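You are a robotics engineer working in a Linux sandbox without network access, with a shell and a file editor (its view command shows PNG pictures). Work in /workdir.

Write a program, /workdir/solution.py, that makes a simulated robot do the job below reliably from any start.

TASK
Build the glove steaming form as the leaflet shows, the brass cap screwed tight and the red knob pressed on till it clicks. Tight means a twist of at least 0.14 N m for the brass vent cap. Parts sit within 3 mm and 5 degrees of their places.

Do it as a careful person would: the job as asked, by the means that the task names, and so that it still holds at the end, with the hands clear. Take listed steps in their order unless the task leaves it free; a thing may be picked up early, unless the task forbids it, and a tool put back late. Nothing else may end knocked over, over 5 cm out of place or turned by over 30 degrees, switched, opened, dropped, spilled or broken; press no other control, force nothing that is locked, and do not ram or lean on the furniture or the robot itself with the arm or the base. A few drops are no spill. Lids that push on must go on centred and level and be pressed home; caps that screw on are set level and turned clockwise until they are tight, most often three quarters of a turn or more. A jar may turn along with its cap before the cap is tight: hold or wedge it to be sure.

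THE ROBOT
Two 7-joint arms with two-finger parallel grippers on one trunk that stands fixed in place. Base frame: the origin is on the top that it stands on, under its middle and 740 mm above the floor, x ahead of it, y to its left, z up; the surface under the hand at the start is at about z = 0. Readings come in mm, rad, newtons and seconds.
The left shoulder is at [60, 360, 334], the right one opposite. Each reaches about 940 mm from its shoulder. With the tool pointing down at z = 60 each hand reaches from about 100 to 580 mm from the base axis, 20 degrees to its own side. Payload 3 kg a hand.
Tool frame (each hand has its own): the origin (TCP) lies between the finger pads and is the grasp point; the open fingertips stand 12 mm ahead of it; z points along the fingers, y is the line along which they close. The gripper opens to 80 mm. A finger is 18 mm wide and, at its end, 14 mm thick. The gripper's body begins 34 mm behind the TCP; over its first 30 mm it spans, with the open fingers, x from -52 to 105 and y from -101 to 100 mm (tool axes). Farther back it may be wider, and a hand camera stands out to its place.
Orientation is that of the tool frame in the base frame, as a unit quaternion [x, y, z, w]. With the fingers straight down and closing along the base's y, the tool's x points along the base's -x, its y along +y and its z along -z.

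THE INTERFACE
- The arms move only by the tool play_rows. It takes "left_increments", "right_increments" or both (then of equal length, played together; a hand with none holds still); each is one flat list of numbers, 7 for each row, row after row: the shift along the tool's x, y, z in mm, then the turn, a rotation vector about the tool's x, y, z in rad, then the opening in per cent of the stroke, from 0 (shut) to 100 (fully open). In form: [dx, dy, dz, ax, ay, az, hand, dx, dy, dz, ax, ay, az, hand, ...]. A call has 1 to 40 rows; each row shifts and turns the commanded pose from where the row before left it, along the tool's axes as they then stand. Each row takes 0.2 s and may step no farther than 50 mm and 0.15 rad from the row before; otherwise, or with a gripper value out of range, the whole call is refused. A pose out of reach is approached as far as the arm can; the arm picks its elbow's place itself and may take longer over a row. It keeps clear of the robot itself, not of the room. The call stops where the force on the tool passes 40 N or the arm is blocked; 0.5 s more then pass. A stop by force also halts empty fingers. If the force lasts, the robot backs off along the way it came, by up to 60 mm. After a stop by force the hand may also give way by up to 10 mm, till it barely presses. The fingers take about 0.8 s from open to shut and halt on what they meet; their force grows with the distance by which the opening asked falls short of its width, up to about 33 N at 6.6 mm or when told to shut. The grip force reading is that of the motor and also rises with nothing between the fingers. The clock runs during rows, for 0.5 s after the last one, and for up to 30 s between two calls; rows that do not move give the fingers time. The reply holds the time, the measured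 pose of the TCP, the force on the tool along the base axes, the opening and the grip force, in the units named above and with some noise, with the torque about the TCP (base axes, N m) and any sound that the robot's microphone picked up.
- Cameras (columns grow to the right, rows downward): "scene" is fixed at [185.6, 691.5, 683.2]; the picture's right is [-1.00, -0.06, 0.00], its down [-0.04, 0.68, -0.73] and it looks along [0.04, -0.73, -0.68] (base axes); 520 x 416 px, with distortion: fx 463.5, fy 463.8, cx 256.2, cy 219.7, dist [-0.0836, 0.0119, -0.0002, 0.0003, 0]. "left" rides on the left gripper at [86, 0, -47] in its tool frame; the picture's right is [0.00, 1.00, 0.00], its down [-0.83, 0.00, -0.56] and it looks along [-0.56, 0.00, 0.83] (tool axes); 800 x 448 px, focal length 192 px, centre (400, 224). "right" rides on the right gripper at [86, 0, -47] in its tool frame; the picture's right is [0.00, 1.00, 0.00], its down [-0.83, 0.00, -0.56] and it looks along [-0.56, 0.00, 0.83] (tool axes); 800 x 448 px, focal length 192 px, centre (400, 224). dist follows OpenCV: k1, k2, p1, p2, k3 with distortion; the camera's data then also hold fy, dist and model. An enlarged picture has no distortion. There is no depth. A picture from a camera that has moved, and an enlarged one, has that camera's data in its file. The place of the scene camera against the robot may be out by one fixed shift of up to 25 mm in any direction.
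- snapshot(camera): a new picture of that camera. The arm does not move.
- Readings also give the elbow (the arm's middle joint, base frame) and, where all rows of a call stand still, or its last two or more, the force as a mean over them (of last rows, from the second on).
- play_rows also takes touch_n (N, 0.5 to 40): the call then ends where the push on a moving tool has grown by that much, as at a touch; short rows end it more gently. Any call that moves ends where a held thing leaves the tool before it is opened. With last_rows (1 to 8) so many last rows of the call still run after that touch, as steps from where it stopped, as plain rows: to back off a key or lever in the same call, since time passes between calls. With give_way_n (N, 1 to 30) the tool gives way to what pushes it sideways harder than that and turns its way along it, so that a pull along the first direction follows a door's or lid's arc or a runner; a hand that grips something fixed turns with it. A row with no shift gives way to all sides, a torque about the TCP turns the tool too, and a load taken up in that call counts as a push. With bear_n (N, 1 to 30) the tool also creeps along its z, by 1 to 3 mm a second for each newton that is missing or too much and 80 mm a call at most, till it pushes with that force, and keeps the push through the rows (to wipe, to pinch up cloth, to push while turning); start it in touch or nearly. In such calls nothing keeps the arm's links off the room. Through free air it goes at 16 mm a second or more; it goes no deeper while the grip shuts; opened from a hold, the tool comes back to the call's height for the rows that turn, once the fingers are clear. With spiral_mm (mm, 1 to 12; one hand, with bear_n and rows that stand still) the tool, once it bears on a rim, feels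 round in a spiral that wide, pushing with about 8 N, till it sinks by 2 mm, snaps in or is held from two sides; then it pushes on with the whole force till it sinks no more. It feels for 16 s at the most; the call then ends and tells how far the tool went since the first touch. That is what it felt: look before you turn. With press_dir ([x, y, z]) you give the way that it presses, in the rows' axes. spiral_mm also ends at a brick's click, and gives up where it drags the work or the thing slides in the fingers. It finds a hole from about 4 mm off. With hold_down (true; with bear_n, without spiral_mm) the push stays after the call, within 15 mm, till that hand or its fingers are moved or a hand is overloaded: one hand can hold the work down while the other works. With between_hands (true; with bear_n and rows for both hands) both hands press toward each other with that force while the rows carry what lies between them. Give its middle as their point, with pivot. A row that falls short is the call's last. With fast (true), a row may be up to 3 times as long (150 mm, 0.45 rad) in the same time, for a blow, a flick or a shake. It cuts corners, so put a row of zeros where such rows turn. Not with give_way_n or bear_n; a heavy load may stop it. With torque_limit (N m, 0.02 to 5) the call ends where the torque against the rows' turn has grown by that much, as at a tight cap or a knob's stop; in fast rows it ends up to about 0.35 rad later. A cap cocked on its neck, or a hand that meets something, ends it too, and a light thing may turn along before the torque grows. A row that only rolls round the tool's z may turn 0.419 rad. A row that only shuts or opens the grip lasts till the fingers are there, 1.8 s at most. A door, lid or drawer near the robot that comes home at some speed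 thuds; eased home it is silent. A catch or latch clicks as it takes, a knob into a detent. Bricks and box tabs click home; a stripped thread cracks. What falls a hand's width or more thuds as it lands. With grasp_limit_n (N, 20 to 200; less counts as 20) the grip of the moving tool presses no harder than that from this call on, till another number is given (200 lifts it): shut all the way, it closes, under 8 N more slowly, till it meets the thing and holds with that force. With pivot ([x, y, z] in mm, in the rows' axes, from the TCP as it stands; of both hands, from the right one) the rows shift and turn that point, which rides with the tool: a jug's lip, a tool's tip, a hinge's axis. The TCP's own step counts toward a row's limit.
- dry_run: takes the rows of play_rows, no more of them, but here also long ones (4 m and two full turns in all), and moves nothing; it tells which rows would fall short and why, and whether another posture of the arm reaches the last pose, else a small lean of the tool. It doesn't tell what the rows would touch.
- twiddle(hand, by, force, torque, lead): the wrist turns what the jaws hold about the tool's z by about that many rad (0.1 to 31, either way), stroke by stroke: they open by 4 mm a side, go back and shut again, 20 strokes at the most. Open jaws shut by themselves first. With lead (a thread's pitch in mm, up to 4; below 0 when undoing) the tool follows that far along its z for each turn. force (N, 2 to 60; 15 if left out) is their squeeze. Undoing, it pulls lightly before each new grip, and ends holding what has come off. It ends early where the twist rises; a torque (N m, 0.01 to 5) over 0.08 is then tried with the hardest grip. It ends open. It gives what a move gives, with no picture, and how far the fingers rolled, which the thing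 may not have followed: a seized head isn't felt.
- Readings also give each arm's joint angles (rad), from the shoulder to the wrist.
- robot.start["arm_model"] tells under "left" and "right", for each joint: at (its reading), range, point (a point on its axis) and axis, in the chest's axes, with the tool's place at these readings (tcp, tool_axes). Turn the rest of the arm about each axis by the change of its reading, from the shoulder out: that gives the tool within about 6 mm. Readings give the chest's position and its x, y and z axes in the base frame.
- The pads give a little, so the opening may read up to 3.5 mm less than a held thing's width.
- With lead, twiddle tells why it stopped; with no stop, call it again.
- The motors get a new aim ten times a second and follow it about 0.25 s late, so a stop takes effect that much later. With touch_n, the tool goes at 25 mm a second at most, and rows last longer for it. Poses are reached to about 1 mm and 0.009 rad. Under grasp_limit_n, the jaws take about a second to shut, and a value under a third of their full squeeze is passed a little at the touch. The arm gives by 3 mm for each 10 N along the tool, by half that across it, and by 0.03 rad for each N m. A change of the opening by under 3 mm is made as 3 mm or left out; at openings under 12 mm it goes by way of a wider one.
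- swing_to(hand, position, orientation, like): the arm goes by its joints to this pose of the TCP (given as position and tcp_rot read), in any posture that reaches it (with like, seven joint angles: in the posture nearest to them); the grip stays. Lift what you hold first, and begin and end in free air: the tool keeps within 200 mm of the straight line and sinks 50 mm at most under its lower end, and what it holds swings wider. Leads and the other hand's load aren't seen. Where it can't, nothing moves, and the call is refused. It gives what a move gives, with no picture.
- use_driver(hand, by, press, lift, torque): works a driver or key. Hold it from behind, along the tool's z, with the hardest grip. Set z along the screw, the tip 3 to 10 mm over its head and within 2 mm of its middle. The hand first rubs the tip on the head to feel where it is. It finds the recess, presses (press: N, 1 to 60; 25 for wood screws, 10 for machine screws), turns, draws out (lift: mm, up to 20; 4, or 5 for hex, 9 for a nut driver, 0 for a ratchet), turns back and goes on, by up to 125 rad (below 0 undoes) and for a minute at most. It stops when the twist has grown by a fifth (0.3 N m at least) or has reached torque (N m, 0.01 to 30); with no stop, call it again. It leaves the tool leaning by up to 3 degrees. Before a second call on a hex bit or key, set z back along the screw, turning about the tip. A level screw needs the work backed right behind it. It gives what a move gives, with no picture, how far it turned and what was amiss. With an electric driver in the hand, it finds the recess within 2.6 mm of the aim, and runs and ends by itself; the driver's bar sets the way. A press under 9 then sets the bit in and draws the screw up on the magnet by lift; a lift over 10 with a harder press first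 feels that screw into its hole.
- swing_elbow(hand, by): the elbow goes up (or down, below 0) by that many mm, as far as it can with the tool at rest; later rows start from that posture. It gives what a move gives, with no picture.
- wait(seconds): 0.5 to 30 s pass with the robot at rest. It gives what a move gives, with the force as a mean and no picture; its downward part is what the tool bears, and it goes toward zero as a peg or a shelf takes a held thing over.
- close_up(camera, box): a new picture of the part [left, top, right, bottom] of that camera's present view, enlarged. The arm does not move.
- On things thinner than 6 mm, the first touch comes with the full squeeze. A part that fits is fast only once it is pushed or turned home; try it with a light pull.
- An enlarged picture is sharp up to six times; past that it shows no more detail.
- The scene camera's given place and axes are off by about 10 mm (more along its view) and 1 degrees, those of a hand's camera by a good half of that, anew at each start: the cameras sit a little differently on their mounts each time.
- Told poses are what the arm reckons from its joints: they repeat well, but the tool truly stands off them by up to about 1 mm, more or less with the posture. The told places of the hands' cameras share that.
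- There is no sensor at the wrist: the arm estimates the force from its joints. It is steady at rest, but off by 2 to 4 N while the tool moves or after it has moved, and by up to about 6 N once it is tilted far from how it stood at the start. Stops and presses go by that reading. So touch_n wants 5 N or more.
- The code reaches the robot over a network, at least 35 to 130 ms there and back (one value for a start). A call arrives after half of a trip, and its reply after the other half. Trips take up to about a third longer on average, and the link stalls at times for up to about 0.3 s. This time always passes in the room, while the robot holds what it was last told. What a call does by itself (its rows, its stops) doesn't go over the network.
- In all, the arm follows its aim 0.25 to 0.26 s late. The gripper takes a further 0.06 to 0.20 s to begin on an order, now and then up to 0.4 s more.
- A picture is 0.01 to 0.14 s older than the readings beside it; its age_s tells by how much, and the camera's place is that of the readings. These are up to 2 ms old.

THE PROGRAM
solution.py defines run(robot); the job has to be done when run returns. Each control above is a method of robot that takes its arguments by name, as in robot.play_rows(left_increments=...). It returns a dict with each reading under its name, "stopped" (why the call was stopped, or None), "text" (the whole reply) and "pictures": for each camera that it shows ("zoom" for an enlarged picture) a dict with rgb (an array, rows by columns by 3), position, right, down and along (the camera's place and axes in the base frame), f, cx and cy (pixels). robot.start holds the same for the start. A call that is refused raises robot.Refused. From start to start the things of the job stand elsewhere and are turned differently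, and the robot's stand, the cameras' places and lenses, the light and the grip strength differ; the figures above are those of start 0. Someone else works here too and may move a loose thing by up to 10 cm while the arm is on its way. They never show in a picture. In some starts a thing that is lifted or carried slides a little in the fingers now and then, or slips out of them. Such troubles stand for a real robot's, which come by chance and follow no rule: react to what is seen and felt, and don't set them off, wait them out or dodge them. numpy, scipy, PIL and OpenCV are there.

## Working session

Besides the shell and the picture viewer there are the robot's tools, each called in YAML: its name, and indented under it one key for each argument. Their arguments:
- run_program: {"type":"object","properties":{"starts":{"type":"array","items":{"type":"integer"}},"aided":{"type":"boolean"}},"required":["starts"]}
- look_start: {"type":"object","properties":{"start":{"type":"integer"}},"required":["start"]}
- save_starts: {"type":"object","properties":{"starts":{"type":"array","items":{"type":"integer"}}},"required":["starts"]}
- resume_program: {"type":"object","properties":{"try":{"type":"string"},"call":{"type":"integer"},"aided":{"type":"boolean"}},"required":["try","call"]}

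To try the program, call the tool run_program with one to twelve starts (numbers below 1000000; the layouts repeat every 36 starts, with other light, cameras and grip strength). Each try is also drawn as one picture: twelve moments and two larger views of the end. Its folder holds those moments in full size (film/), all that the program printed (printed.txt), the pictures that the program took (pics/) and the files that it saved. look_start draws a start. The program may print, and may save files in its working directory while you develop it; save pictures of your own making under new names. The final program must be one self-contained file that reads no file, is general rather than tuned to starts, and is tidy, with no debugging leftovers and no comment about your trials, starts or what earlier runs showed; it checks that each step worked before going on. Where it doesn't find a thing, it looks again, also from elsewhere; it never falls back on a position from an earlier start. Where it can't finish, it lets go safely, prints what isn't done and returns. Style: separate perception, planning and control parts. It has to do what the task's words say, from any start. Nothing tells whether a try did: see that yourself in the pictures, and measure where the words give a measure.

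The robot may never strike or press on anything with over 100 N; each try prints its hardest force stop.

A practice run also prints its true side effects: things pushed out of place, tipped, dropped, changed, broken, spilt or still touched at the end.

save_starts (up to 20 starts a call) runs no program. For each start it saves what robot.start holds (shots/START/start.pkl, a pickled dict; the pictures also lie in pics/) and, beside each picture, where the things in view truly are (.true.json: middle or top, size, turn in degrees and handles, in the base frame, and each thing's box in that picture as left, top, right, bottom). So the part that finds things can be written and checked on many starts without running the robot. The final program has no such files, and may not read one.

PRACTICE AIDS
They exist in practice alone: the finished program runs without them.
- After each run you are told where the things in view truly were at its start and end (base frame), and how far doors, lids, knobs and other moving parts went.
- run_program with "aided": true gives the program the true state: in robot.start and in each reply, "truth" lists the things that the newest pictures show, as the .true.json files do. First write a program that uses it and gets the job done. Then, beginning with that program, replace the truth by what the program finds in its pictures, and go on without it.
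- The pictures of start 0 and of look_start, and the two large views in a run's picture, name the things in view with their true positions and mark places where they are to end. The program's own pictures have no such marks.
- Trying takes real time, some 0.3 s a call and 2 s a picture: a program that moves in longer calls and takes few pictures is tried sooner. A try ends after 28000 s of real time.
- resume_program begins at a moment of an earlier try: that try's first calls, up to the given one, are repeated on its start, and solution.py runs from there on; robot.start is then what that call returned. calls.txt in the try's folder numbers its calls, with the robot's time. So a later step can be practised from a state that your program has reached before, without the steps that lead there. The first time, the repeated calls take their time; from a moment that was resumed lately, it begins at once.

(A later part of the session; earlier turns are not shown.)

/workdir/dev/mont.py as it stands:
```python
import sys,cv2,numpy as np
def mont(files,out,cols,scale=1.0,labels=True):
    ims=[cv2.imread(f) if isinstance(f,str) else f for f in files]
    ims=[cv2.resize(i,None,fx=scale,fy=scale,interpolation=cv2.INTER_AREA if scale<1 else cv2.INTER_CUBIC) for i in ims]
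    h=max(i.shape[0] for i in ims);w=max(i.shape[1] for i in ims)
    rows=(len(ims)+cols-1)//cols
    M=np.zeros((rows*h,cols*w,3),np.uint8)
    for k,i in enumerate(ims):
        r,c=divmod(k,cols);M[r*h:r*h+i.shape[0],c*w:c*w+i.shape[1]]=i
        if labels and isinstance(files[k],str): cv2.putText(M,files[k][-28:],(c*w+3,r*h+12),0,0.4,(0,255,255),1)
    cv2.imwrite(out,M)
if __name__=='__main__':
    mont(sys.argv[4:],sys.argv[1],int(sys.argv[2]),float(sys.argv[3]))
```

```bash
cd /workdir; cat src/f_kinematics.py dev/lib.py dev/env.py solution.py
```

```text
# =============================================================================
# Planning: kinematics
# =============================================================================

# Spheres (link, x, y, z, radius) that cover an arm stretched straight up, from its shoulder.
ARM_SPHERES = np.array(
    [(1, 0, y, 0, 60) for y in (-75, -25, 25, 75)]
    + [(2, 0, -30, 70, 60), (2, 0, 30, 70, 60), (2, 0, 0, 125, 62), (2, 0, 0, 175, 60)]
    + [(3, 0, 0, 220, 60), (3, 30, 0, 265, 64)] + [(3, 82, y, 316, 58) for y in (-55, 0, 55)]
    + [(4, 25, 0, 370, 66), (4, 0, 0, 420, 60)]
    + [(5, 0, 0, 475, 60)] + [(5, 0, y, z, r) for s in (-1, 1) for y, z, r in
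                              ((s * 35, 525, 50), (s * 70, 580, 42), (s * 82, 635, 42), (s * 72, 700, 56))]
    + [(6, 0, 0, 700, 58), (6, -45, 0, 690, 56), (6, -88, 0, 662, 48), (6, -88, 0, 700, 48),
       (6, -88, 0, 738, 48), (7, -88, 0, 775, 48)], float)


class Kinematics:
    """Forward and inverse kinematics of one arm, built from the robot's own arm model."""

    def __init__(self, start, hand):
        model = start["arm_model"][hand]
        chest = pose(start["chest position"], np.transpose(start["chest axes"]))
        self.limits = np.array(model["range"])
        self.points, self.axes = carry(chest, model["point"]), unit(model["axis"]) @ chest[:3, :3].T
        self.tool = chest @ pose(model["tcp"], Rotation.from_matrix(np.transpose(model["tool_axes"])).as_matrix())
        links = self.links(-np.array(model["at"]))
        self.points = np.array([carry(f, p) for f, p in zip(links, self.points)])
        self.axes = np.array([f[:3, :3] @ a for f, a in zip(links, self.axes)])
        self.tool = links[6] @ self.tool
        self.shoulder, self.wrist = self.points[1], self.points[5]
        self.side = np.sign(self.shoulder[1])

    def joint(self, index, angle):
        rotation = turn(self.axes[index], angle)
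        return pose(self.points[index] - rotation @ self.points[index], rotation)

    def links(self, joints):
        """How each of the seven links has moved from the stretched posture."""
        frames = [self.joint(0, joints[..., 0])]
        for index in range(1, 7):
            frames.append(frames[-1] @ self.joint(index, joints[..., index]))
        return np.stack(frames, -3)

    def forward(self, joints):
        return self.links(np.asarray(joints, float))[..., 6, :, :] @ self.tool

    def spheres(self, links):
        """Centres of the arm's spheres for the link poses."""
        frames = links[..., ARM_SPHERES[:, 0].astype(int) - 1, :3, :]
        centres = np.c_[ARM_SPHERES[:, 1:4] + self.shoulder, np.ones(len(ARM_SPHERES))]
        return (frames @ centres[..., None])[..., 0]

    def slack(self, joints):
        """Distance of the nearest joint from its end."""
        return np.minimum(joints - self.limits[:, 0], self.limits[:, 1] - joints).min(-1)

    def postures(self, targets, count=44):
        """All postures for each tool pose, over a range of the last joint; NaN where there is none."""
        last = np.linspace(*self.limits[6], count + 2)[1:-1]
        moved = (targets @ inverse(self.tool))[:, None] @ self.joint(6, -last)
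        reach = np.linalg.norm(carry(moved, self.wrist) - self.shoulder, axis=-1)
        upper, fore = self.shoulder - self.points[3], self.wrist - self.points[3]
        a, b = np.linalg.norm(upper), np.linalg.norm(fore)
        with np.errstate(invalid="ignore"):
            elbow = self._angle(3, fore, upper) % (2 * np.pi) - np.arccos((a * a + b * b - reach ** 2) / (2 * a * b))
            before = carry(self.joint(3, -elbow), self.shoulder) - self.wrist
            after = carry(inverse(moved), self.shoulder) - self.wrist
            found = []
            for sign in (1, -1):
                roll, bend = self._two_turns(4, 5, after, before, sign)
                outer = turn(self.axes[3], elbow) @ turn(self.axes[4], roll) @ turn(self.axes[5], bend)
                inner = moved[..., :3, :3] @ np.swapaxes(outer, -1, -2)
                for lean in (1, -1):
                    first, second = self._two_turns(0, 1, self.axes[2], inner @ self.axes[2], lean)
                    rest = np.swapaxes(turn(self.axes[0], first) @ turn(self.axes[1], second), -1, -2) @ inner
                    third = self._angle(2, self.axes[1], rest @ self.axes[1])
                    found.append(np.stack([first, second, third, elbow, roll, bend, last + 0 * elbow], -1))
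        return np.concatenate(found, 1)

    def _angle(self, index, start, end):
        """The turn of a joint that takes one direction to another."""
        axis = self.axes[index]
        return np.arctan2(np.cross(start, end) @ axis, np.sum(start * end, -1) - (start @ axis) * (end @ axis))

    def _two_turns(self, outer, inner, start, end, sign):
        """The turns of two joints with square, crossing axes that take one vector to another."""
        u, v = end @ self.axes[outer], start @ self.axes[inner] + 0 * end[..., 0]
        w = sign * np.sqrt(np.sum(end * end, -1) - u * u - v * v)
        middle = np.stack([u, v, w], -1) @ [self.axes[outer], self.axes[inner], np.cross(self.axes[outer], self.axes[inner])]
        return self._angle(outer, middle, end), self._angle(inner, start + 0 * end, middle)

    def follow(self, joints, targets, rounds=6):
        """The postures that reach the tool poses with the least joint motion; NaN where they do not."""
        joints = np.array(joints, float)
        for _ in range(rounds):
            links = self.links(joints)
            tool = links[:, 6] @ self.tool
            error = np.c_[(targets[:, :3, 3] - tool[:, :3, 3]) / 300,
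                          0.5 * np.cross(tool[:, :3, :3], targets[:, :3, :3], axis=1).sum(2)]
            axes = np.einsum("njab,jb->nja", links[..., :3, :3], self.axes)
            points = np.einsum("njab,jb->nja", links[..., :3, :3], self.points) + links[..., :3, 3]
            jacobian = np.concatenate([np.cross(axes, tool[:, None, :3, 3] - points) / 300, axes], 2)
            square = np.swapaxes(jacobian, 1, 2) @ jacobian + 2e-4 * np.eye(6)
            joints += np.clip(jacobian @ np.linalg.solve(square, error[..., None]), -0.4, 0.4)[..., 0]
        joints[~(np.linalg.norm(error, axis=1) < 3e-3)] = np.nan
        return joints

import numpy as np, pickle, time
from scipy.spatial.transform import Rotation as Rot
def Rz(a): return Rot.from_rotvec([0,0,a]).as_matrix()
DOWN=np.diag([-1.,1,-1])
def down(yaw_deg): return Rz(np.radians(yaw_deg))@DOWN
class Arm:
    def __init__(s,robot,h):
        s.r=robot;s.h=h;s.upd(robot.start);s.open=min(100,robot.start[h+'_grip_width']/0.8)
    def upd(s,o):
        s.o=o
        if s.h+'_position' in o:
            s.p=np.array(o[s.h+'_position']);s.R=Rot.from_quat(o[s.h+'_tcp_rot']).as_matrix();s.q=np.array(o[s.h+'_joint angles'])
        return o
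    def rows(s,p,R=None,step=40,rs=0.13,op=None):
        R=s.R if R is None else R
        p=np.array(p,float);rv=Rot.from_matrix(s.R.T@R).as_rotvec()
        n=max(1,int(np.ceil(max(np.linalg.norm(p-s.p)/step,np.linalg.norm(rv)/rs))))
        if op is not None: s.open=op
        out=[];Rc=s.R
        for i in range(n):
            out+=list(Rc.T@((p-s.p)/n))+list(rv/n)+[s.open];Rc=Rc@Rot.from_rotvec(rv/n).as_matrix()
        return [float(x) for x in out]
    def go(s,p,R=None,step=40,rs=0.13,op=None,**k):
        rows=s.rows(p,R,step,rs,op)
        for i in range(0,len(rows),280):
            o=s.upd(s.r.play_rows(**{s.h+'_increments':rows[i:i+280]},**k))
            if o['stopped']: print('STOP',o['stopped']);break
        return o
    def grip(s,op,n=1,**k):
        s.open=op
        return s.upd(s.r.play_rows(**{s.h+'_increments':[0,0,0,0,0,0,op]*n},**k))
    def swing(s,p,R,**k):
        return s.upd(s.r.swing_to(hand=s.h,position=[float(x) for x in p],orientation=[float(x) for x in Rot.from_matrix(R).as_quat()],**k))

CAM_P=np.array([86.,0,-47]);_a=np.arctan2(0.5626,0.8267)
CAM_R=np.array([[0,1,0],[-np.cos(_a),0,-np.sin(_a)],[-np.sin(_a),0,np.cos(_a)]]).T
def proj(P,X):
    d=np.atleast_2d(X)-P['position']
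    z=d@P['along']
    return np.c_[P['cx']+P['f']*(d@P['right'])/z,P['cy']+P['f']*(d@P['down'])/z]
def zoom_at(robot,arm,X,zoom=6):
    pos=arm.p+arm.R@CAM_P;Rc=arm.R@CAM_R
    P=dict(position=pos,right=Rc[:,0],down=Rc[:,1],along=Rc[:,2],f=192.2,cx=400,cy=224)
    u,v=proj(P,X)[0];w,h=800/zoom,448/zoom
    l=np.clip(u-w/2,0,800-w);t=np.clip(v-h/2,0,448-h)
    o=robot.close_up(camera=arm.h,box=[float(l),float(t),float(l+w),float(t+h)])
    return o['pictures']['zoom']
def view_pose(X,yaw,dist,elev,off=0):
    """tool pose whose camera sees X from `elev` degrees over the horizon; X is `off` degrees below the picture's centre"""
    d=Rz(np.radians(yaw))@np.array([np.cos(np.radians(elev)),0,-np.sin(np.radians(elev))])
    tilt=np.radians(90-elev-off)-_a
    R=Rz(np.radians(yaw))@Rot.from_rotvec([0,-tilt,0]).as_matrix()@DOWN
    return np.array(X)-dist*d-R@CAM_P,R
def find(robot,name):
    return [t for t in robot.start['truth'] if t['name']==name]

class Kin:
    def __init__(s,start,h):
        m=start['arm_model'][h];s.q0=np.array(m['at']);s.lim=np.array(m['range'])
        s.P=np.array(m['point'])+np.array(start['chest position']);s.A=np.array(m['axis']);s.A/=np.linalg.norm(s.A,axis=1)[:,None]
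        s.t=np.array(m['tcp'])+np.array(start['chest position']);s.R=Rot.from_matrix(np.array(m['tool_axes']).T).as_matrix()
    def fk(s,q):
        R=np.eye(3);t=np.zeros(3);pts=[];ax=[]
        for i in range(7):
            pts.append(R@s.P[i]+t);ax.append(R@s.A[i])
            Ri=Rot.from_rotvec(s.A[i]*(q[i]-s.q0[i])).as_matrix()
            t=t+R@(s.P[i]-Ri@s.P[i]);R=R@Ri
        return R@s.t+t,R@s.R,np.array(pts),np.array(ax)
    def ik(s,p,R,q):
        q=np.array(q,float)
        for i in range(100):
            t,Rc,pts,ax=s.fk(q)
            e=np.r_[(p-t)/300,Rot.from_matrix(R@Rc.T).as_rotvec()]
            if np.linalg.norm(e)<1e-5: return q
            J=np.r_[np.cross(ax,t-pts).T/300,ax.T]
            dq=J.T@np.linalg.solve(J@J.T+1e-4*np.eye(6),e)
            q=np.clip(q+dq*min(1,0.3/np.abs(dq).max()),s.lim[:,0],s.lim[:,1])
        return None
import sys,glob,pickle,time,os
sys.path.insert(0,'/workdir/dev')
for _f in sorted(glob.glob('/workdir/src/*.py')): exec(compile(open(_f).read(),_f,'exec'))
from mont import mont
np.set_printoptions(precision=2,suppress=True,linewidth=170)
def overlay(pic,shape,frame,others=(),scale=1.0,im=None):
    if im is None: im=cv2.resize(pic.rgb[...,::-1].astype(np.uint8),None,fx=scale,fy=scale,interpolation=cv2.INTER_CUBIC)
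    pts,tan=visible_edges(shape,frame,pic,others)
    if not len(pts): return im
    px,n=pic.across(carry(frame,pts),tan@frame[:3,:3].T)
    d,w=find_edges(pic,px,n,2)
    for p,dd,ww in zip(px,d,w):
        cv2.circle(im,tuple(np.round(((p+.5)*scale-.5)*8).astype(int)),10,(0,255,0) if abs(dd)<1.3 and ww>.3 else (255,0,255),-1,cv2.LINE_AA,3)
    return im
import sys,os,time,re
sys.path.insert(0,'/workdir/dev')
from lib import *
exec(open('/workdir/src/a_geometry.py').read());exec(open('/workdir/src/f_kinematics.py').read())
np.set_printoptions(precision=2,suppress=True,linewidth=150)
def run(robot):
    L=Arm(robot,'left');A=Arm(robot,'right')
    log=[]
    def keep(name,arm,z):
        log.append(dict(name=name,hand=arm.h,pic=z,p=arm.p,R=arm.R,q=arm.q,width=arm.o[arm.h+'_grip_width']))
    def goq(arm,T):
        K=Kinematics(robot.start,arm.h)
        Q=K.postures(T[None],66)[0];Q=Q[K.slack(Q)>0.1]
        if not len(Q): print('no posture');return False
        q=Q[np.argmin(np.abs(Q[:,2])+np.abs(Q[:,4]))]
        try:arm.swing(T[:3,3],T[:3,:3],like=list(q))
        except robot.Refused as e: print(e);return False
        return True
    L.go(L.p+[0,0,120]);A.go(A.p+[0,0,80])
    base=find(robot,'glove form base')[0];c=np.array(base['centre'])*[1,1,0]+[0,0,30]
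    for arm,other,s in ((L,A,1),(A,L,-1)):
        goq(other,pose([330,-s*640,400],down(-s*40)))
        goq(arm,pose([300,s*60,300],turn(Z,-s*np.pi/2)@turn(Y,0.6)@DOWN))
        for op in (100,55,15):
            arm.grip(op);arm.upd(robot.wait(seconds=0.5))
            for sg in (-1,1):
                keep(f'finger{sg}',arm,zoom_at(robot,arm,arm.p+arm.R@[0,sg*(op*.4+8),-4],3.3))
        arm.grip(100)
        keep('both',arm,robot.close_up(camera=arm.h,box=[220,240,580,441.6])['pictures']['zoom'])
        for yaw,el in ((-s*90,85),(-s*30,60),(-s*150,60),(0,50),(s*60,70),(-s*110,45),(s*140,65)):
            p,R=view_pose(c,yaw,300,el,-10)
            if goq(arm,pose(p,R)): keep('base',arm,zoom_at(robot,arm,c,2.2))
        for name in (('cuff block','palm plate') if s>0 else ('thick thumb','valve knob','brass vent cap','short finger','finger rack')):
            t=find(robot,name)[0];cc=np.array(t['centre'],float);big=name=='finger rack'
            n=0
            for yaw,el in ((-s*90,80),(-s*30,50),(-s*150,50),(0,65),(s*60,60),(s*140,60),(-s*110,45)):
                p,R=view_pose(cc,yaw,300 if big else 240,el,-10)
                if n<4 and p[2]>150 and goq(arm,pose(p,R)): keep(name,arm,zoom_at(robot,arm,cc,2.2 if big else 3.5 if name=='palm plate' else 5));n+=1
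    # gripper outline
    goq(L,pose([400,100,450],down(0)))
    R=Rz(np.pi/2)@Rot.from_rotvec([0,-(np.pi/2-0.6),0]).as_matrix()@DOWN
    if goq(A,pose(np.array([380,-330,500])-R@CAM_P,R)):
        for yaw in (0,-90):
            L.go([400,100,450],down(yaw));keep('grip',A,zoom_at(robot,A,[380,100,510],4));log[-1]['other']=(L.p,L.R,L.q)
    pickle.dump((log,robot.start['truth']),open('log.pkl','wb'))
```

```bash
cd /workdir; cat > dev/t0.py <<'E'
exec(open('/workdir/dev/env.py').read())
log,truth=pickle.load(open('runs/010_start8/log.pkl','rb'))
for t in truth: print(t)
print([(e['name'],e['hand'],round(e['width'])) for e in log])
E
python3 dev/t0.py; cat dev/t_fing.py; cat dev/lay.py; cat dev/mont.py
```

```text
{'name': 'glove form base', 'centre': [164.0, 114.0, 49.0], 'size': [190.0, 150.0, 97.0], 'yaw': 85.0, 'tilt': 0, 'foot_top_z': [0.0, 97.0]}
{'name': 'cuff block', 'centre': [251.0, -150.0, 23.0], 'size': [68.0, 38.0, 45.0], 'yaw': 86.0, 'tilt': 0, 'foot_top_z': [0.0, 45.0]}
{'name': 'palm plate', 'centre': [385.0, 69.0, 41.0], 'size': [107.0, 24.0, 82.0], 'yaw': -138.0, 'tilt': 0, 'foot_top_z': [0.0, 82.0]}
{'name': 'medium finger', 'centre': [267.0, -412.0, 46.0], 'size': [17.0, 17.0, 80.0], 'yaw': -96.0, 'tilt': 0, 'foot_top_z': [6.0, 86.0]}
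{'name': 'long finger', 'centre': [285.0, -233.0, 53.0], 'size': [17.0, 17.0, 94.0], 'yaw': -96.0, 'tilt': 0, 'foot_top_z': [6.0, 100.0]}
{'name': 'medium finger', 'centre': [276.0, -323.0, 46.0], 'size': [17.0, 17.0, 80.0], 'yaw': -96.0, 'tilt': 0, 'foot_top_z': [6.0, 86.0]}
{'name': 'short finger', 'centre': [361.0, -98.0, 31.0], 'size': [17.0, 17.0, 63.0], 'yaw': 31.0, 'tilt': 0, 'foot_top_z': [0.0, 63.0]}
{'name': 'thick thumb', 'centre': [498.0, -198.0, 11.0], 'size': [22.0, 22.0, 70.0], 'yaw': -73.0, 'tilt': 90, 'foot_top_z': [0.0, 22.0]}
{'name': 'valve knob', 'centre': [94.0, -234.0, 9.0], 'size': [32.0, 32.0, 18.0], 'yaw': -77.0, 'tilt': 0, 'foot_top_z': [0.0, 18.0]}
{'name': 'brass vent cap', 'centre': [123.0, -61.0, 8.0], 'size': [28.0, 28.0, 16.0], 'yaw': -176.0, 'tilt': 0, 'foot_top_z': [0.0, 16.0]}
{'name': 'leaflet', 'centre': [555.0, 227.0, 133.0], 'size': [420.0, 193.0, 265.0], 'yaw': -87.0, 'tilt': 0, 'foot_top_z': [0.0, 265.0]}
{'name': 'banded glove pair', 'centre': [590.0, -329.0, 30.0], 'size': [90.0, 205.0, 20.0], 'yaw': -86.0, 'tilt': 0, 'foot_top_z': [20.0, 40.0]}
{'name': 'banded glove pair', 'centre': [591.0, -330.0, 10.0], 'size': [90.0, 205.0, 20.0], 'yaw': -84.0, 'tilt': 0, 'foot_top_z': [0.0, 20.0]}
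{'name': 'finger rack', 'centre': [276.0, -323.0, 11.0], 'size': [230.0, 50.0, 22.0], 'yaw': -96.0, 'tilt': 0, 'foot_top_z': [0.0, 22.0]}
{'name': 'banded glove pair', 'centre': [582.0, -485.0, 30.0], 'size': [90.0, 205.0, 20.0], 'yaw': -91.0, 'tilt': 0, 'foot_top_z': [20.0, 40.0]}
{'name': 'banded glove pair', 'centre': [577.0, -478.0, 10.0], 'size': [90.0, 205.0, 20.0], 'yaw': -97.0, 'tilt': 0, 'foot_top_z': [0.0, 20.0]}
[('finger-1', 'left', 80), ('finger1', 'left', 80), ('finger-1', 'left', 44), ('finger1', 'left', 44), ('finger-1', 'left', 12), ('finger1', 'left', 12), ('both', 'left', 80), ('base', 'left', 80), ('base', 'left', 80), ('base', 'left', 80), ('base', 'left', 80), ('cuff block', 'left', 80), ('cuff block', 'left', 80), ('cuff block', 'left', 80), ('cuff block', 'left', 80), ('palm plate', 'left', 80), ('palm plate', 'left', 80), ('palm plate', 'left', 80), ('palm plate', 'left', 80), ('finger-1', 'right', 80), ('finger1', 'right', 80), ('finger-1', 'right', 44), ('finger1', 'right', 44), ('finger-1', 'right', 12), ('finger1', 'right', 12), ('both', 'right', 80), ('base', 'right', 80), ('base', 'right', 80), ('base', 'right', 80), ('base', 'right', 80), ('base', 'right', 80), ('base', 'right', 80), ('thick thumb', 'right', 80), ('thick thumb', 'right', 80), ('thick thumb', 'right', 80), ('thick thumb', 'right', 80), ('brass vent cap', 'right', 80), ('brass vent cap', 'right', 80), ('brass vent cap', 'right', 80), ('brass vent cap', 'right', 80), ('short finger', 'right', 80), ('short finger', 'right', 80), ('short finger', 'right', 80), ('short finger', 'right', 80), ('finger rack', 'right', 80), ('finger rack', 'right', 80), ('finger rack', 'right', 80), ('grip', 'right', 80), ('grip', 'right', 80)]
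exec(open('/workdir/dev/env.py').read())
from scipy.optimize import least_squares
log,_=pickle.load(open('runs/010_start16/log.pkl','rb'))
O=[(1,1,dict(A=(757,376),B=(931,378),C=(669,526),D=(805,531),G=(913,382),E=(1025,381),F=(1050,385),H=(1541,750),I=(1354,750),Tp=(793,145),Ti=(628,147),K=(1254,760),Tb=(866,146))),
(5,1,dict(A=(638,374),B=(816,377),C=(635,524),D=(766,528),G=(793,380),E=(909,378),F=(932,382),H=(1255,748),I=(1070,747),Tp=(781,142),Tb=(853,142),Ti=(633,145),K=(961,758))),
(5,-1,dict(A=(421,373),B=(245,374),C=(439,524),D=(308,527),G=(270,378),E=(156,377),F=(131,378),Tp=(300,141),Tb=(228,141),Ti=(447,141)))]
V=dict(A=(9,0,-6),B=(9,10,-6),C=(-9,0,-6),D=(-9,9,-6),G=(9,9,-6),E=(9,14,-6),F=(9,15,-6),H=(10,26,-24),I=(10,19,-24),Tp=(7,10,12),Ti=(7,0,12),K=(10,15,-24),Tb=(7,14,12))
names=list(V)
def res(x):
    M=MOUNT@nudge(x[:6]);P=dict(zip(names,x[6:].reshape(-1,3)));r=[]
    for i,s,d in O:
        z=log[i]['pic'];w=log[i]['width']
        for k,uv in d.items():
            c=carry(inverse(M),(P[k]+[0,w/2,0])*[1,s,1]);r+=list(c[:2]/c[2]*z['f']+[z['cx'],z['cy']]-(np.array(uv)+.5)/2)
    r+=[30*(P['A'][0]+P['C'][0]),30*(P['A'][2]-P['C'][2]),30*(P['Ti'][2]-12),3*(P['A'][0]-P['B'][0]),3*(P['A'][2]-P['B'][2]),3*(P['D'][0]-P['C'][0]),3*(P['D'][2]-P['C'][2])]
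    r+=list(0.3*(x[6:]-np.array(list(V.values())).ravel()))
    return np.array(r)
s=least_squares(res,np.r_[np.zeros(6),np.array(list(V.values())).ravel()])
print(s.x[:3],np.degrees(s.x[3:6]),np.abs(s.fun[:72]).max())
for k,p in zip(names,s.x[6:].reshape(-1,3)): print(k,p)
z=log[1]['pic'];M=MOUNT@nudge(s.x[:6])
for i,(u,v) in ((1,(1098,866)),(5,(926,804)),(1,(803,539))):
  z=log[i]['pic'];d=M[:3,:3]@[((u+.5)/2-z['cx'])/z['f'],((v+.5)/2-z['cy'])/z['f'],1]
  for x in(-9,-10,-10.5): print(i,M[:3,3]+d*(x-M[0,3])/d[0]-[0,log[i]['width']/2,0])
import json,pickle,cv2,numpy as np,sys
sys.path.insert(0,'dev')
from mont import mont
def things(s):
    T={}
    for c in ['scene','left','right']:
        for t in json.load(open(f'shots/{s}/pics/000_{c}.true.json'))['things']:
            T[(t['name'],tuple(t['centre']))]=t
    return list(T.values())
if __name__=='__main__':
  ims=[]
  for s in range(40):
    im=np.full((300,480,3),255,np.uint8)
    def P(x,y): return (int(240-y*0.32),int(270-x*0.32))
    for y in (360,-360): cv2.circle(im,P(60,y),int(90*.32),(128,128,128),1)
    cv2.circle(im,P(0,0),4,(0,0,0),1)
    col={'glove form base':(255,0,0),'cuff block':(0,128,0),'palm plate':(128,0,128),'valve knob':(0,0,255),'brass vent cap':(0,180,220),'thick thumb':(128,128,0),'short finger':(0,0,0)}
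    for t in things(s):
        a=np.radians(t['yaw']);w,h=t['size'][:2]
        if t['tilt']: w=t['size'][2]
        R=np.array([[np.cos(a),-np.sin(a)],[np.sin(a),np.cos(a)]])
        pts=[P(*(R@np.array(q)*1+t['centre'][:2])) for q in [(w/2,h/2),(w/2,-h/2),(-w/2,-h/2),(-w/2,h/2)]]
        cv2.polylines(im,[np.array(pts)],True,col.get(t['name'],(150,150,150)),1)
        if t['name']=='glove form base': cv2.line(im,P(*t['centre'][:2]),P(*(R@[0,60]+t['centre'][:2])),(255,0,0))
    d=pickle.load(open(f'shots/{s}/start.pkl','rb'))
    for h in('left','right'): cv2.drawMarker(im,P(*d[h+'_position'][:2]),(0,0,255),0,8)
    cv2.putText(im,str(s),(3,14),0,0.5,(0,0,0));cv2.rectangle(im,(0,0),(479,299),(0,0,0))
    ims.append(im)
  mont(ims[:20],'dev/l1.png',4);mont(ims[20:],'dev/l2.png',4)
import sys,cv2,numpy as np
def mont(files,out,cols,scale=1.0,labels=True):
    ims=[cv2.imread(f) if isinstance(f,str) else f for f in files]
    ims=[cv2.resize(i,None,fx=scale,fy=scale,interpolation=cv2.INTER_AREA if scale<1 else cv2.INTER_CUBIC) for i in ims]
    h=max(i.shape[0] for i in ims);w=max(i.shape[1] for i in ims)
    rows=(len(ims)+cols-1)//cols
    M=np.zeros((rows*h,cols*w,3),np.uint8)
    for k,i in enumerate(ims):
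        r,c=divmod(k,cols);M[r*h:r*h+i.shape[0],c*w:c*w+i.shape[1]]=i
        if labels and isinstance(files[k],str): cv2.putText(M,files[k][-28:],(c*w+3,r*h+12),0,0.4,(0,255,255),1)
    cv2.imwrite(out,M)
if __name__=='__main__':
    mont(sys.argv[4:],sys.argv[1],int(sys.argv[2]),float(sys.argv[3]))
```

View /workdir/runs/004_start2/big.png

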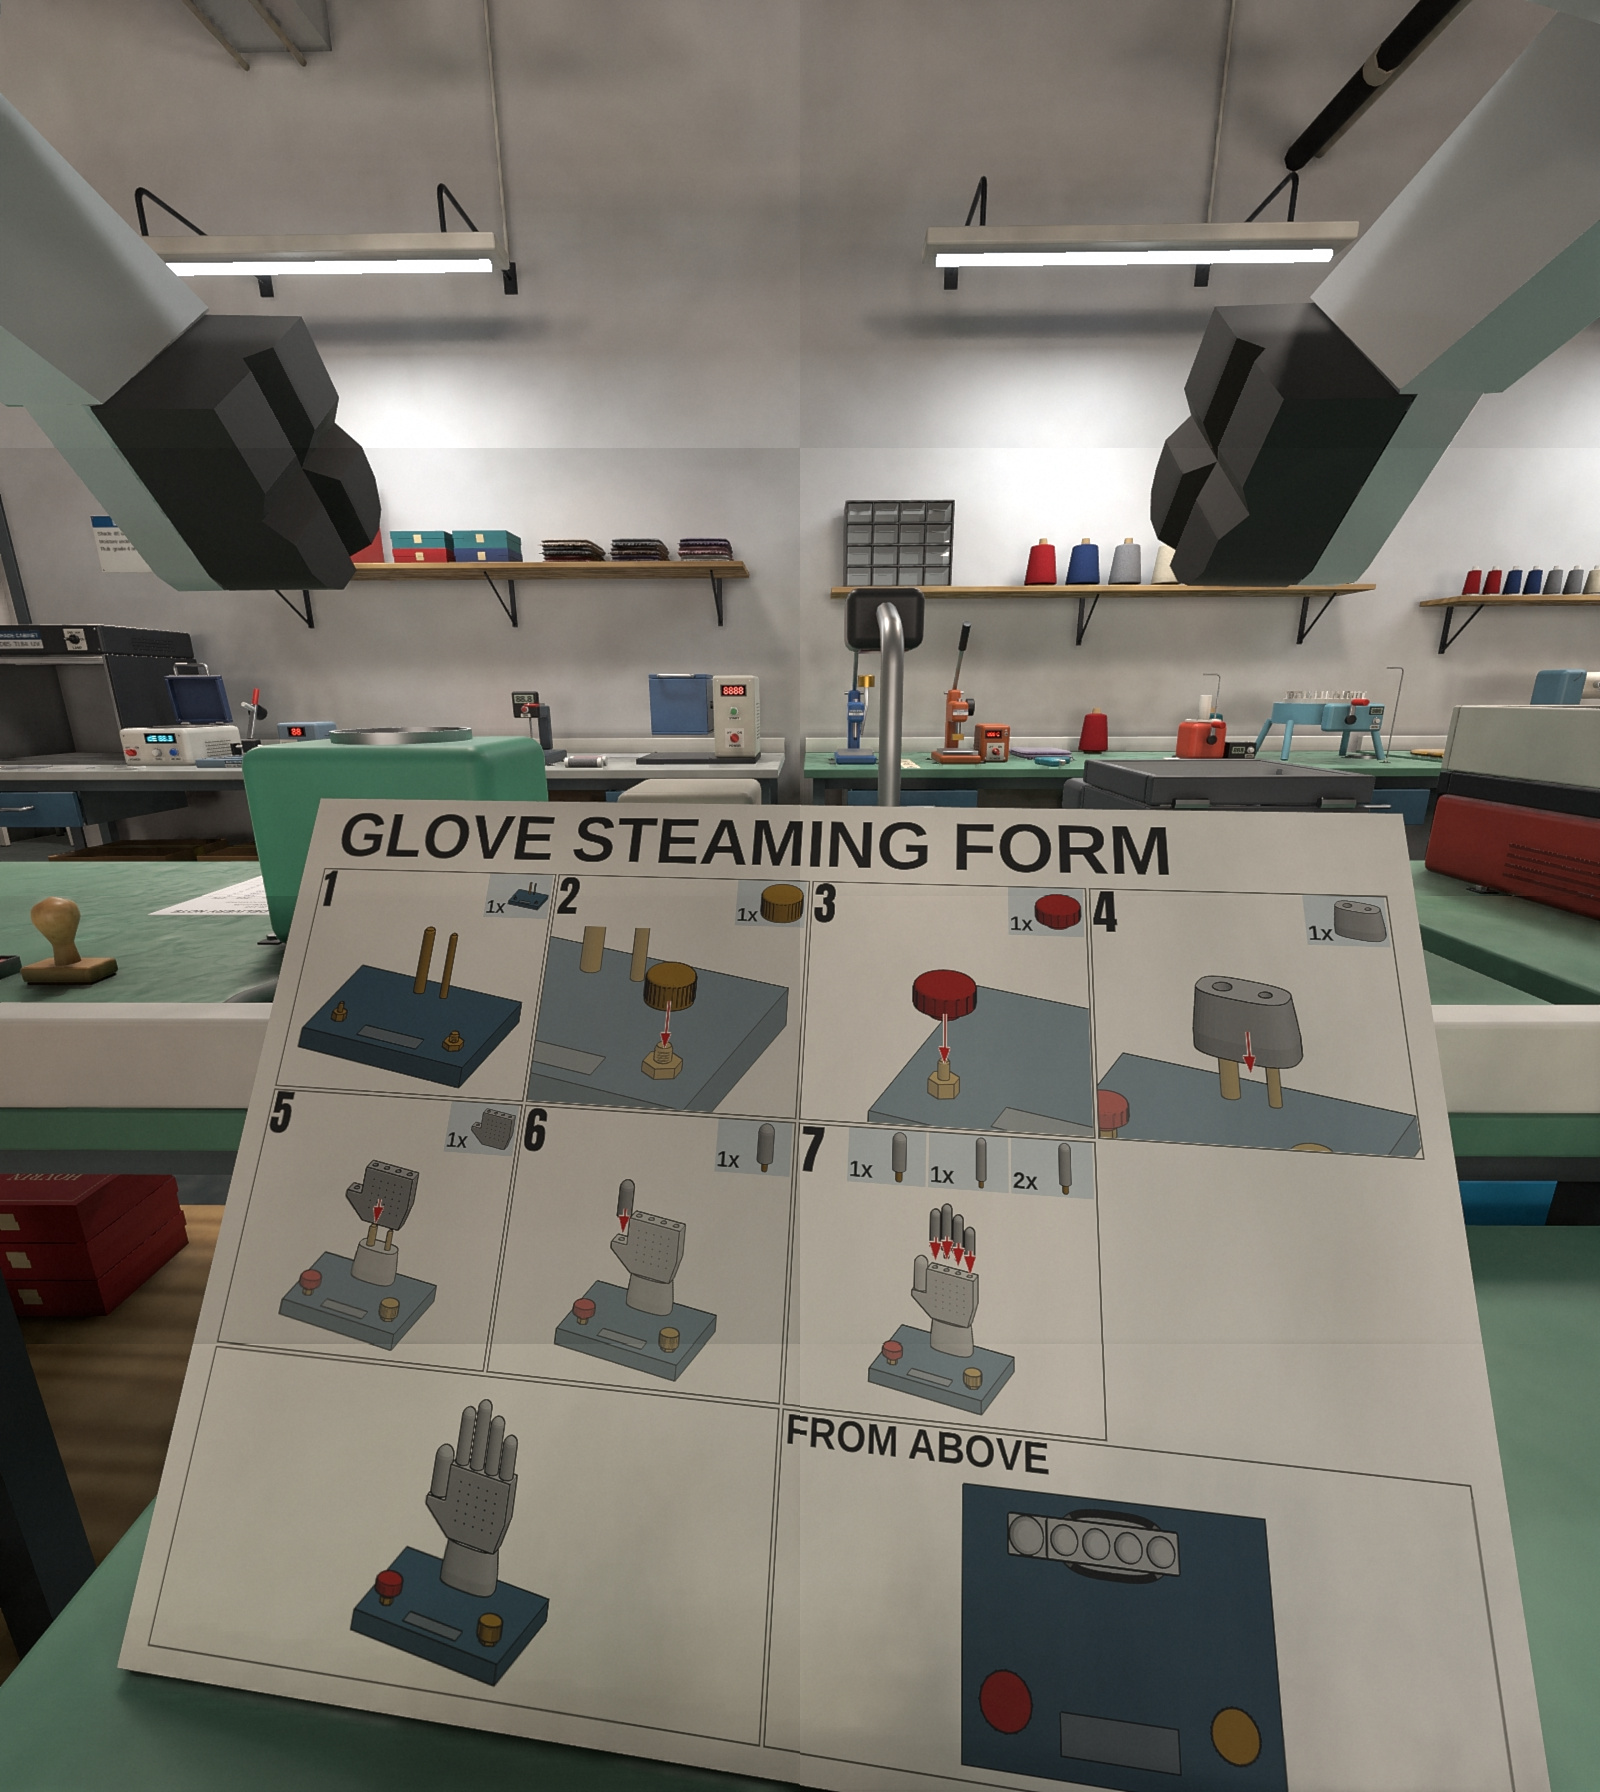

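```bash
cd /workdir; cat > dev/t0.py <<'E'
exec(open('/workdir/dev/env.py').read())
log,truth=pickle.load(open('runs/010_start8/log.pkl','rb'))
mont([e['pic']['rgb'][...,::-1] for e in log if e['name']=='base'][:6],'dev/m.png',2)
mont([e['pic']['rgb'][...,::-1] for e in log if e['name'] in('cuff block','palm plate')],'dev/m2.png',2)
E
python3 dev/t0.py
```

```text
(no output)
```

View /workdir/dev/m.png

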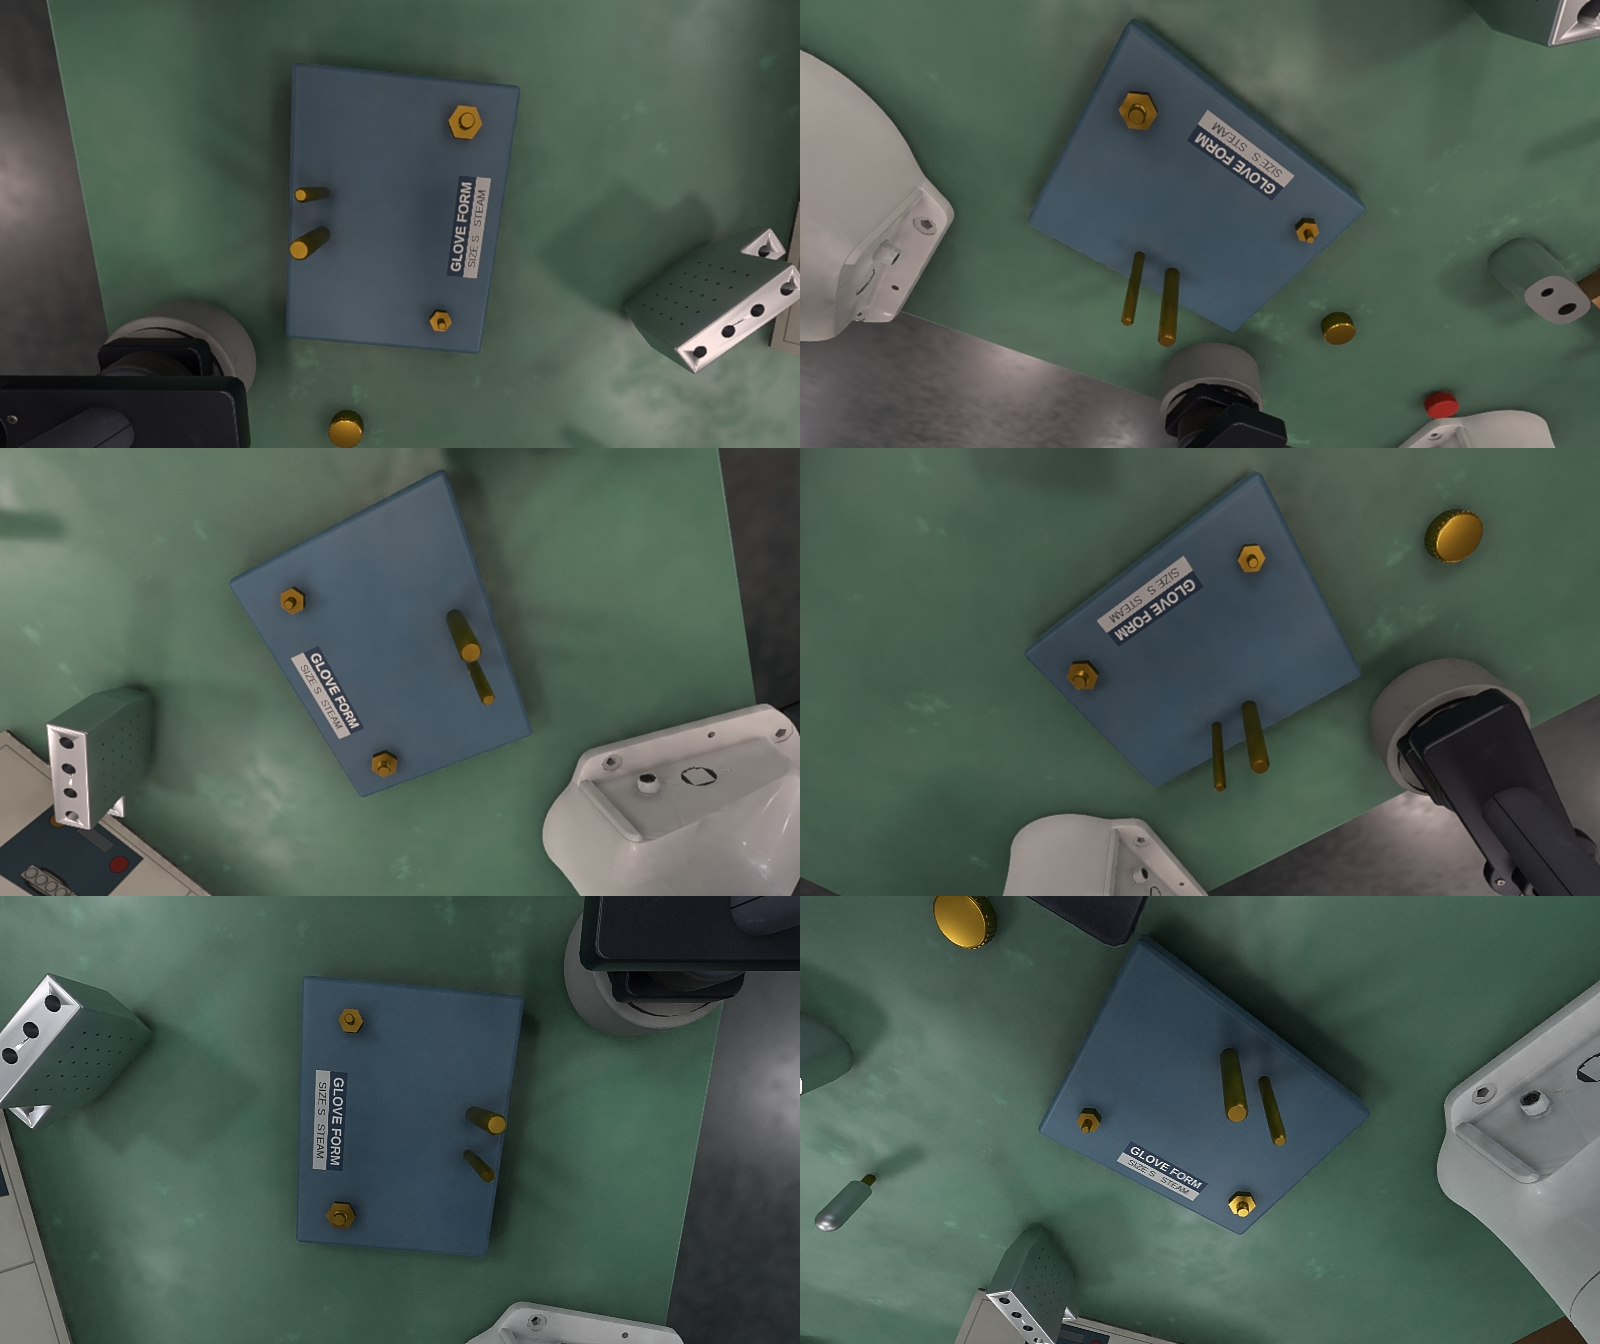

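View /workdir/dev/m2.png

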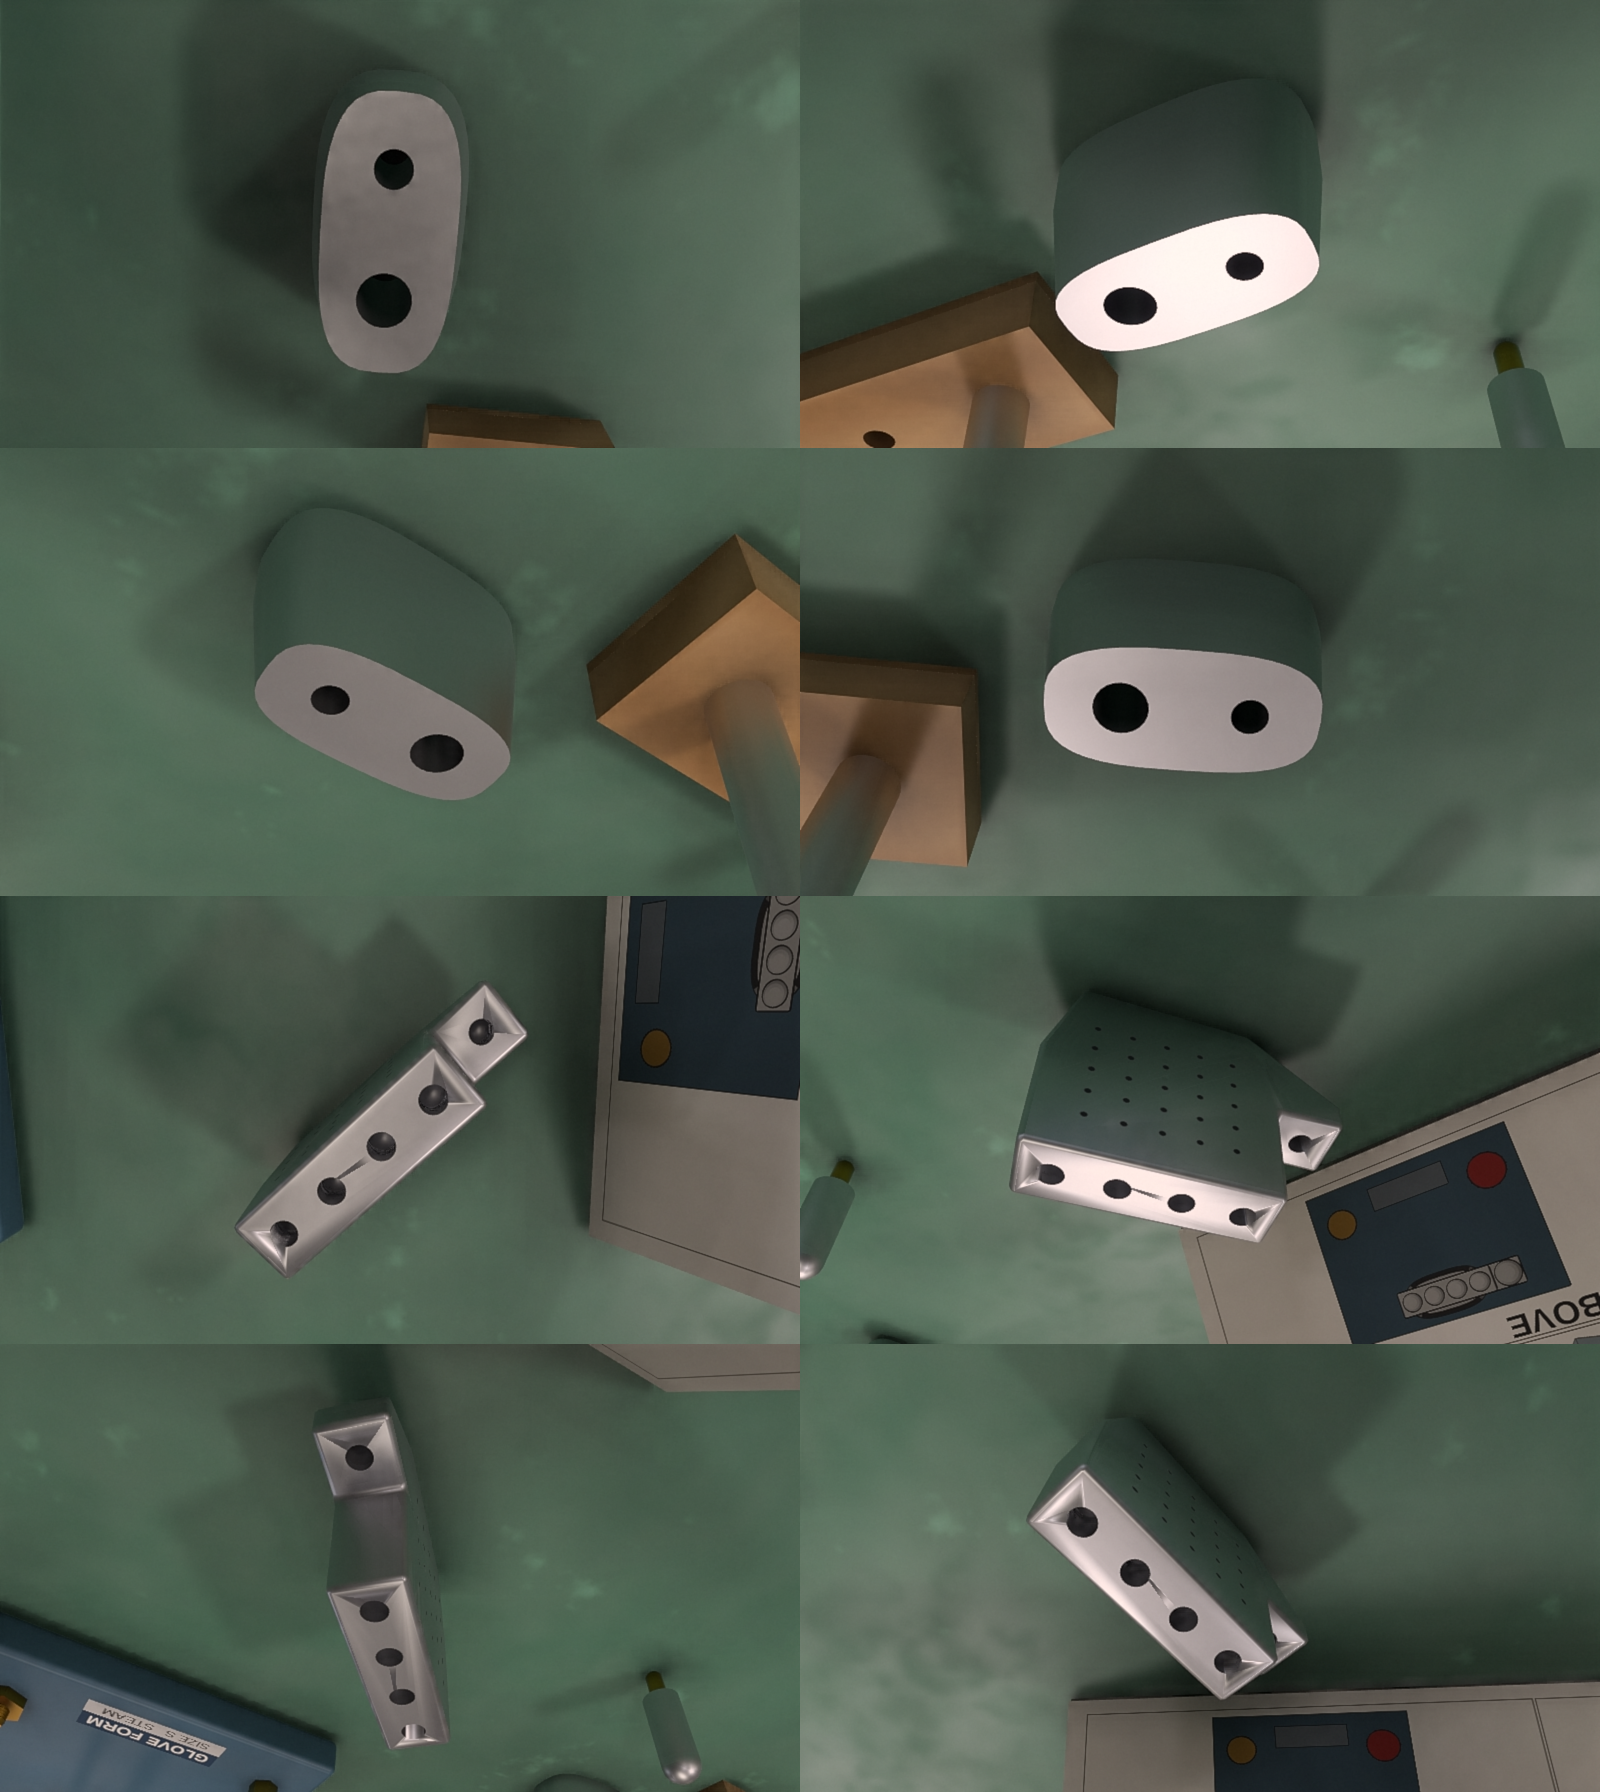

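```bash
cd /workdir; cat > dev/t0.py <<'E'
exec(open('/workdir/dev/env.py').read())
ims=[]
for r in ('010_start8','010_start16'):
    log,truth=pickle.load(open(f'runs/{r}/log.pkl','rb'))
    ims+=[log[i]['pic']['rgb'][...,::-1] for i in (1,5,6)]
mont([ims[i] for i in (0,3,1,4,2,5)],'dev/m.png',2)
E
python3 dev/t0.py
```

```text
(no output)
```

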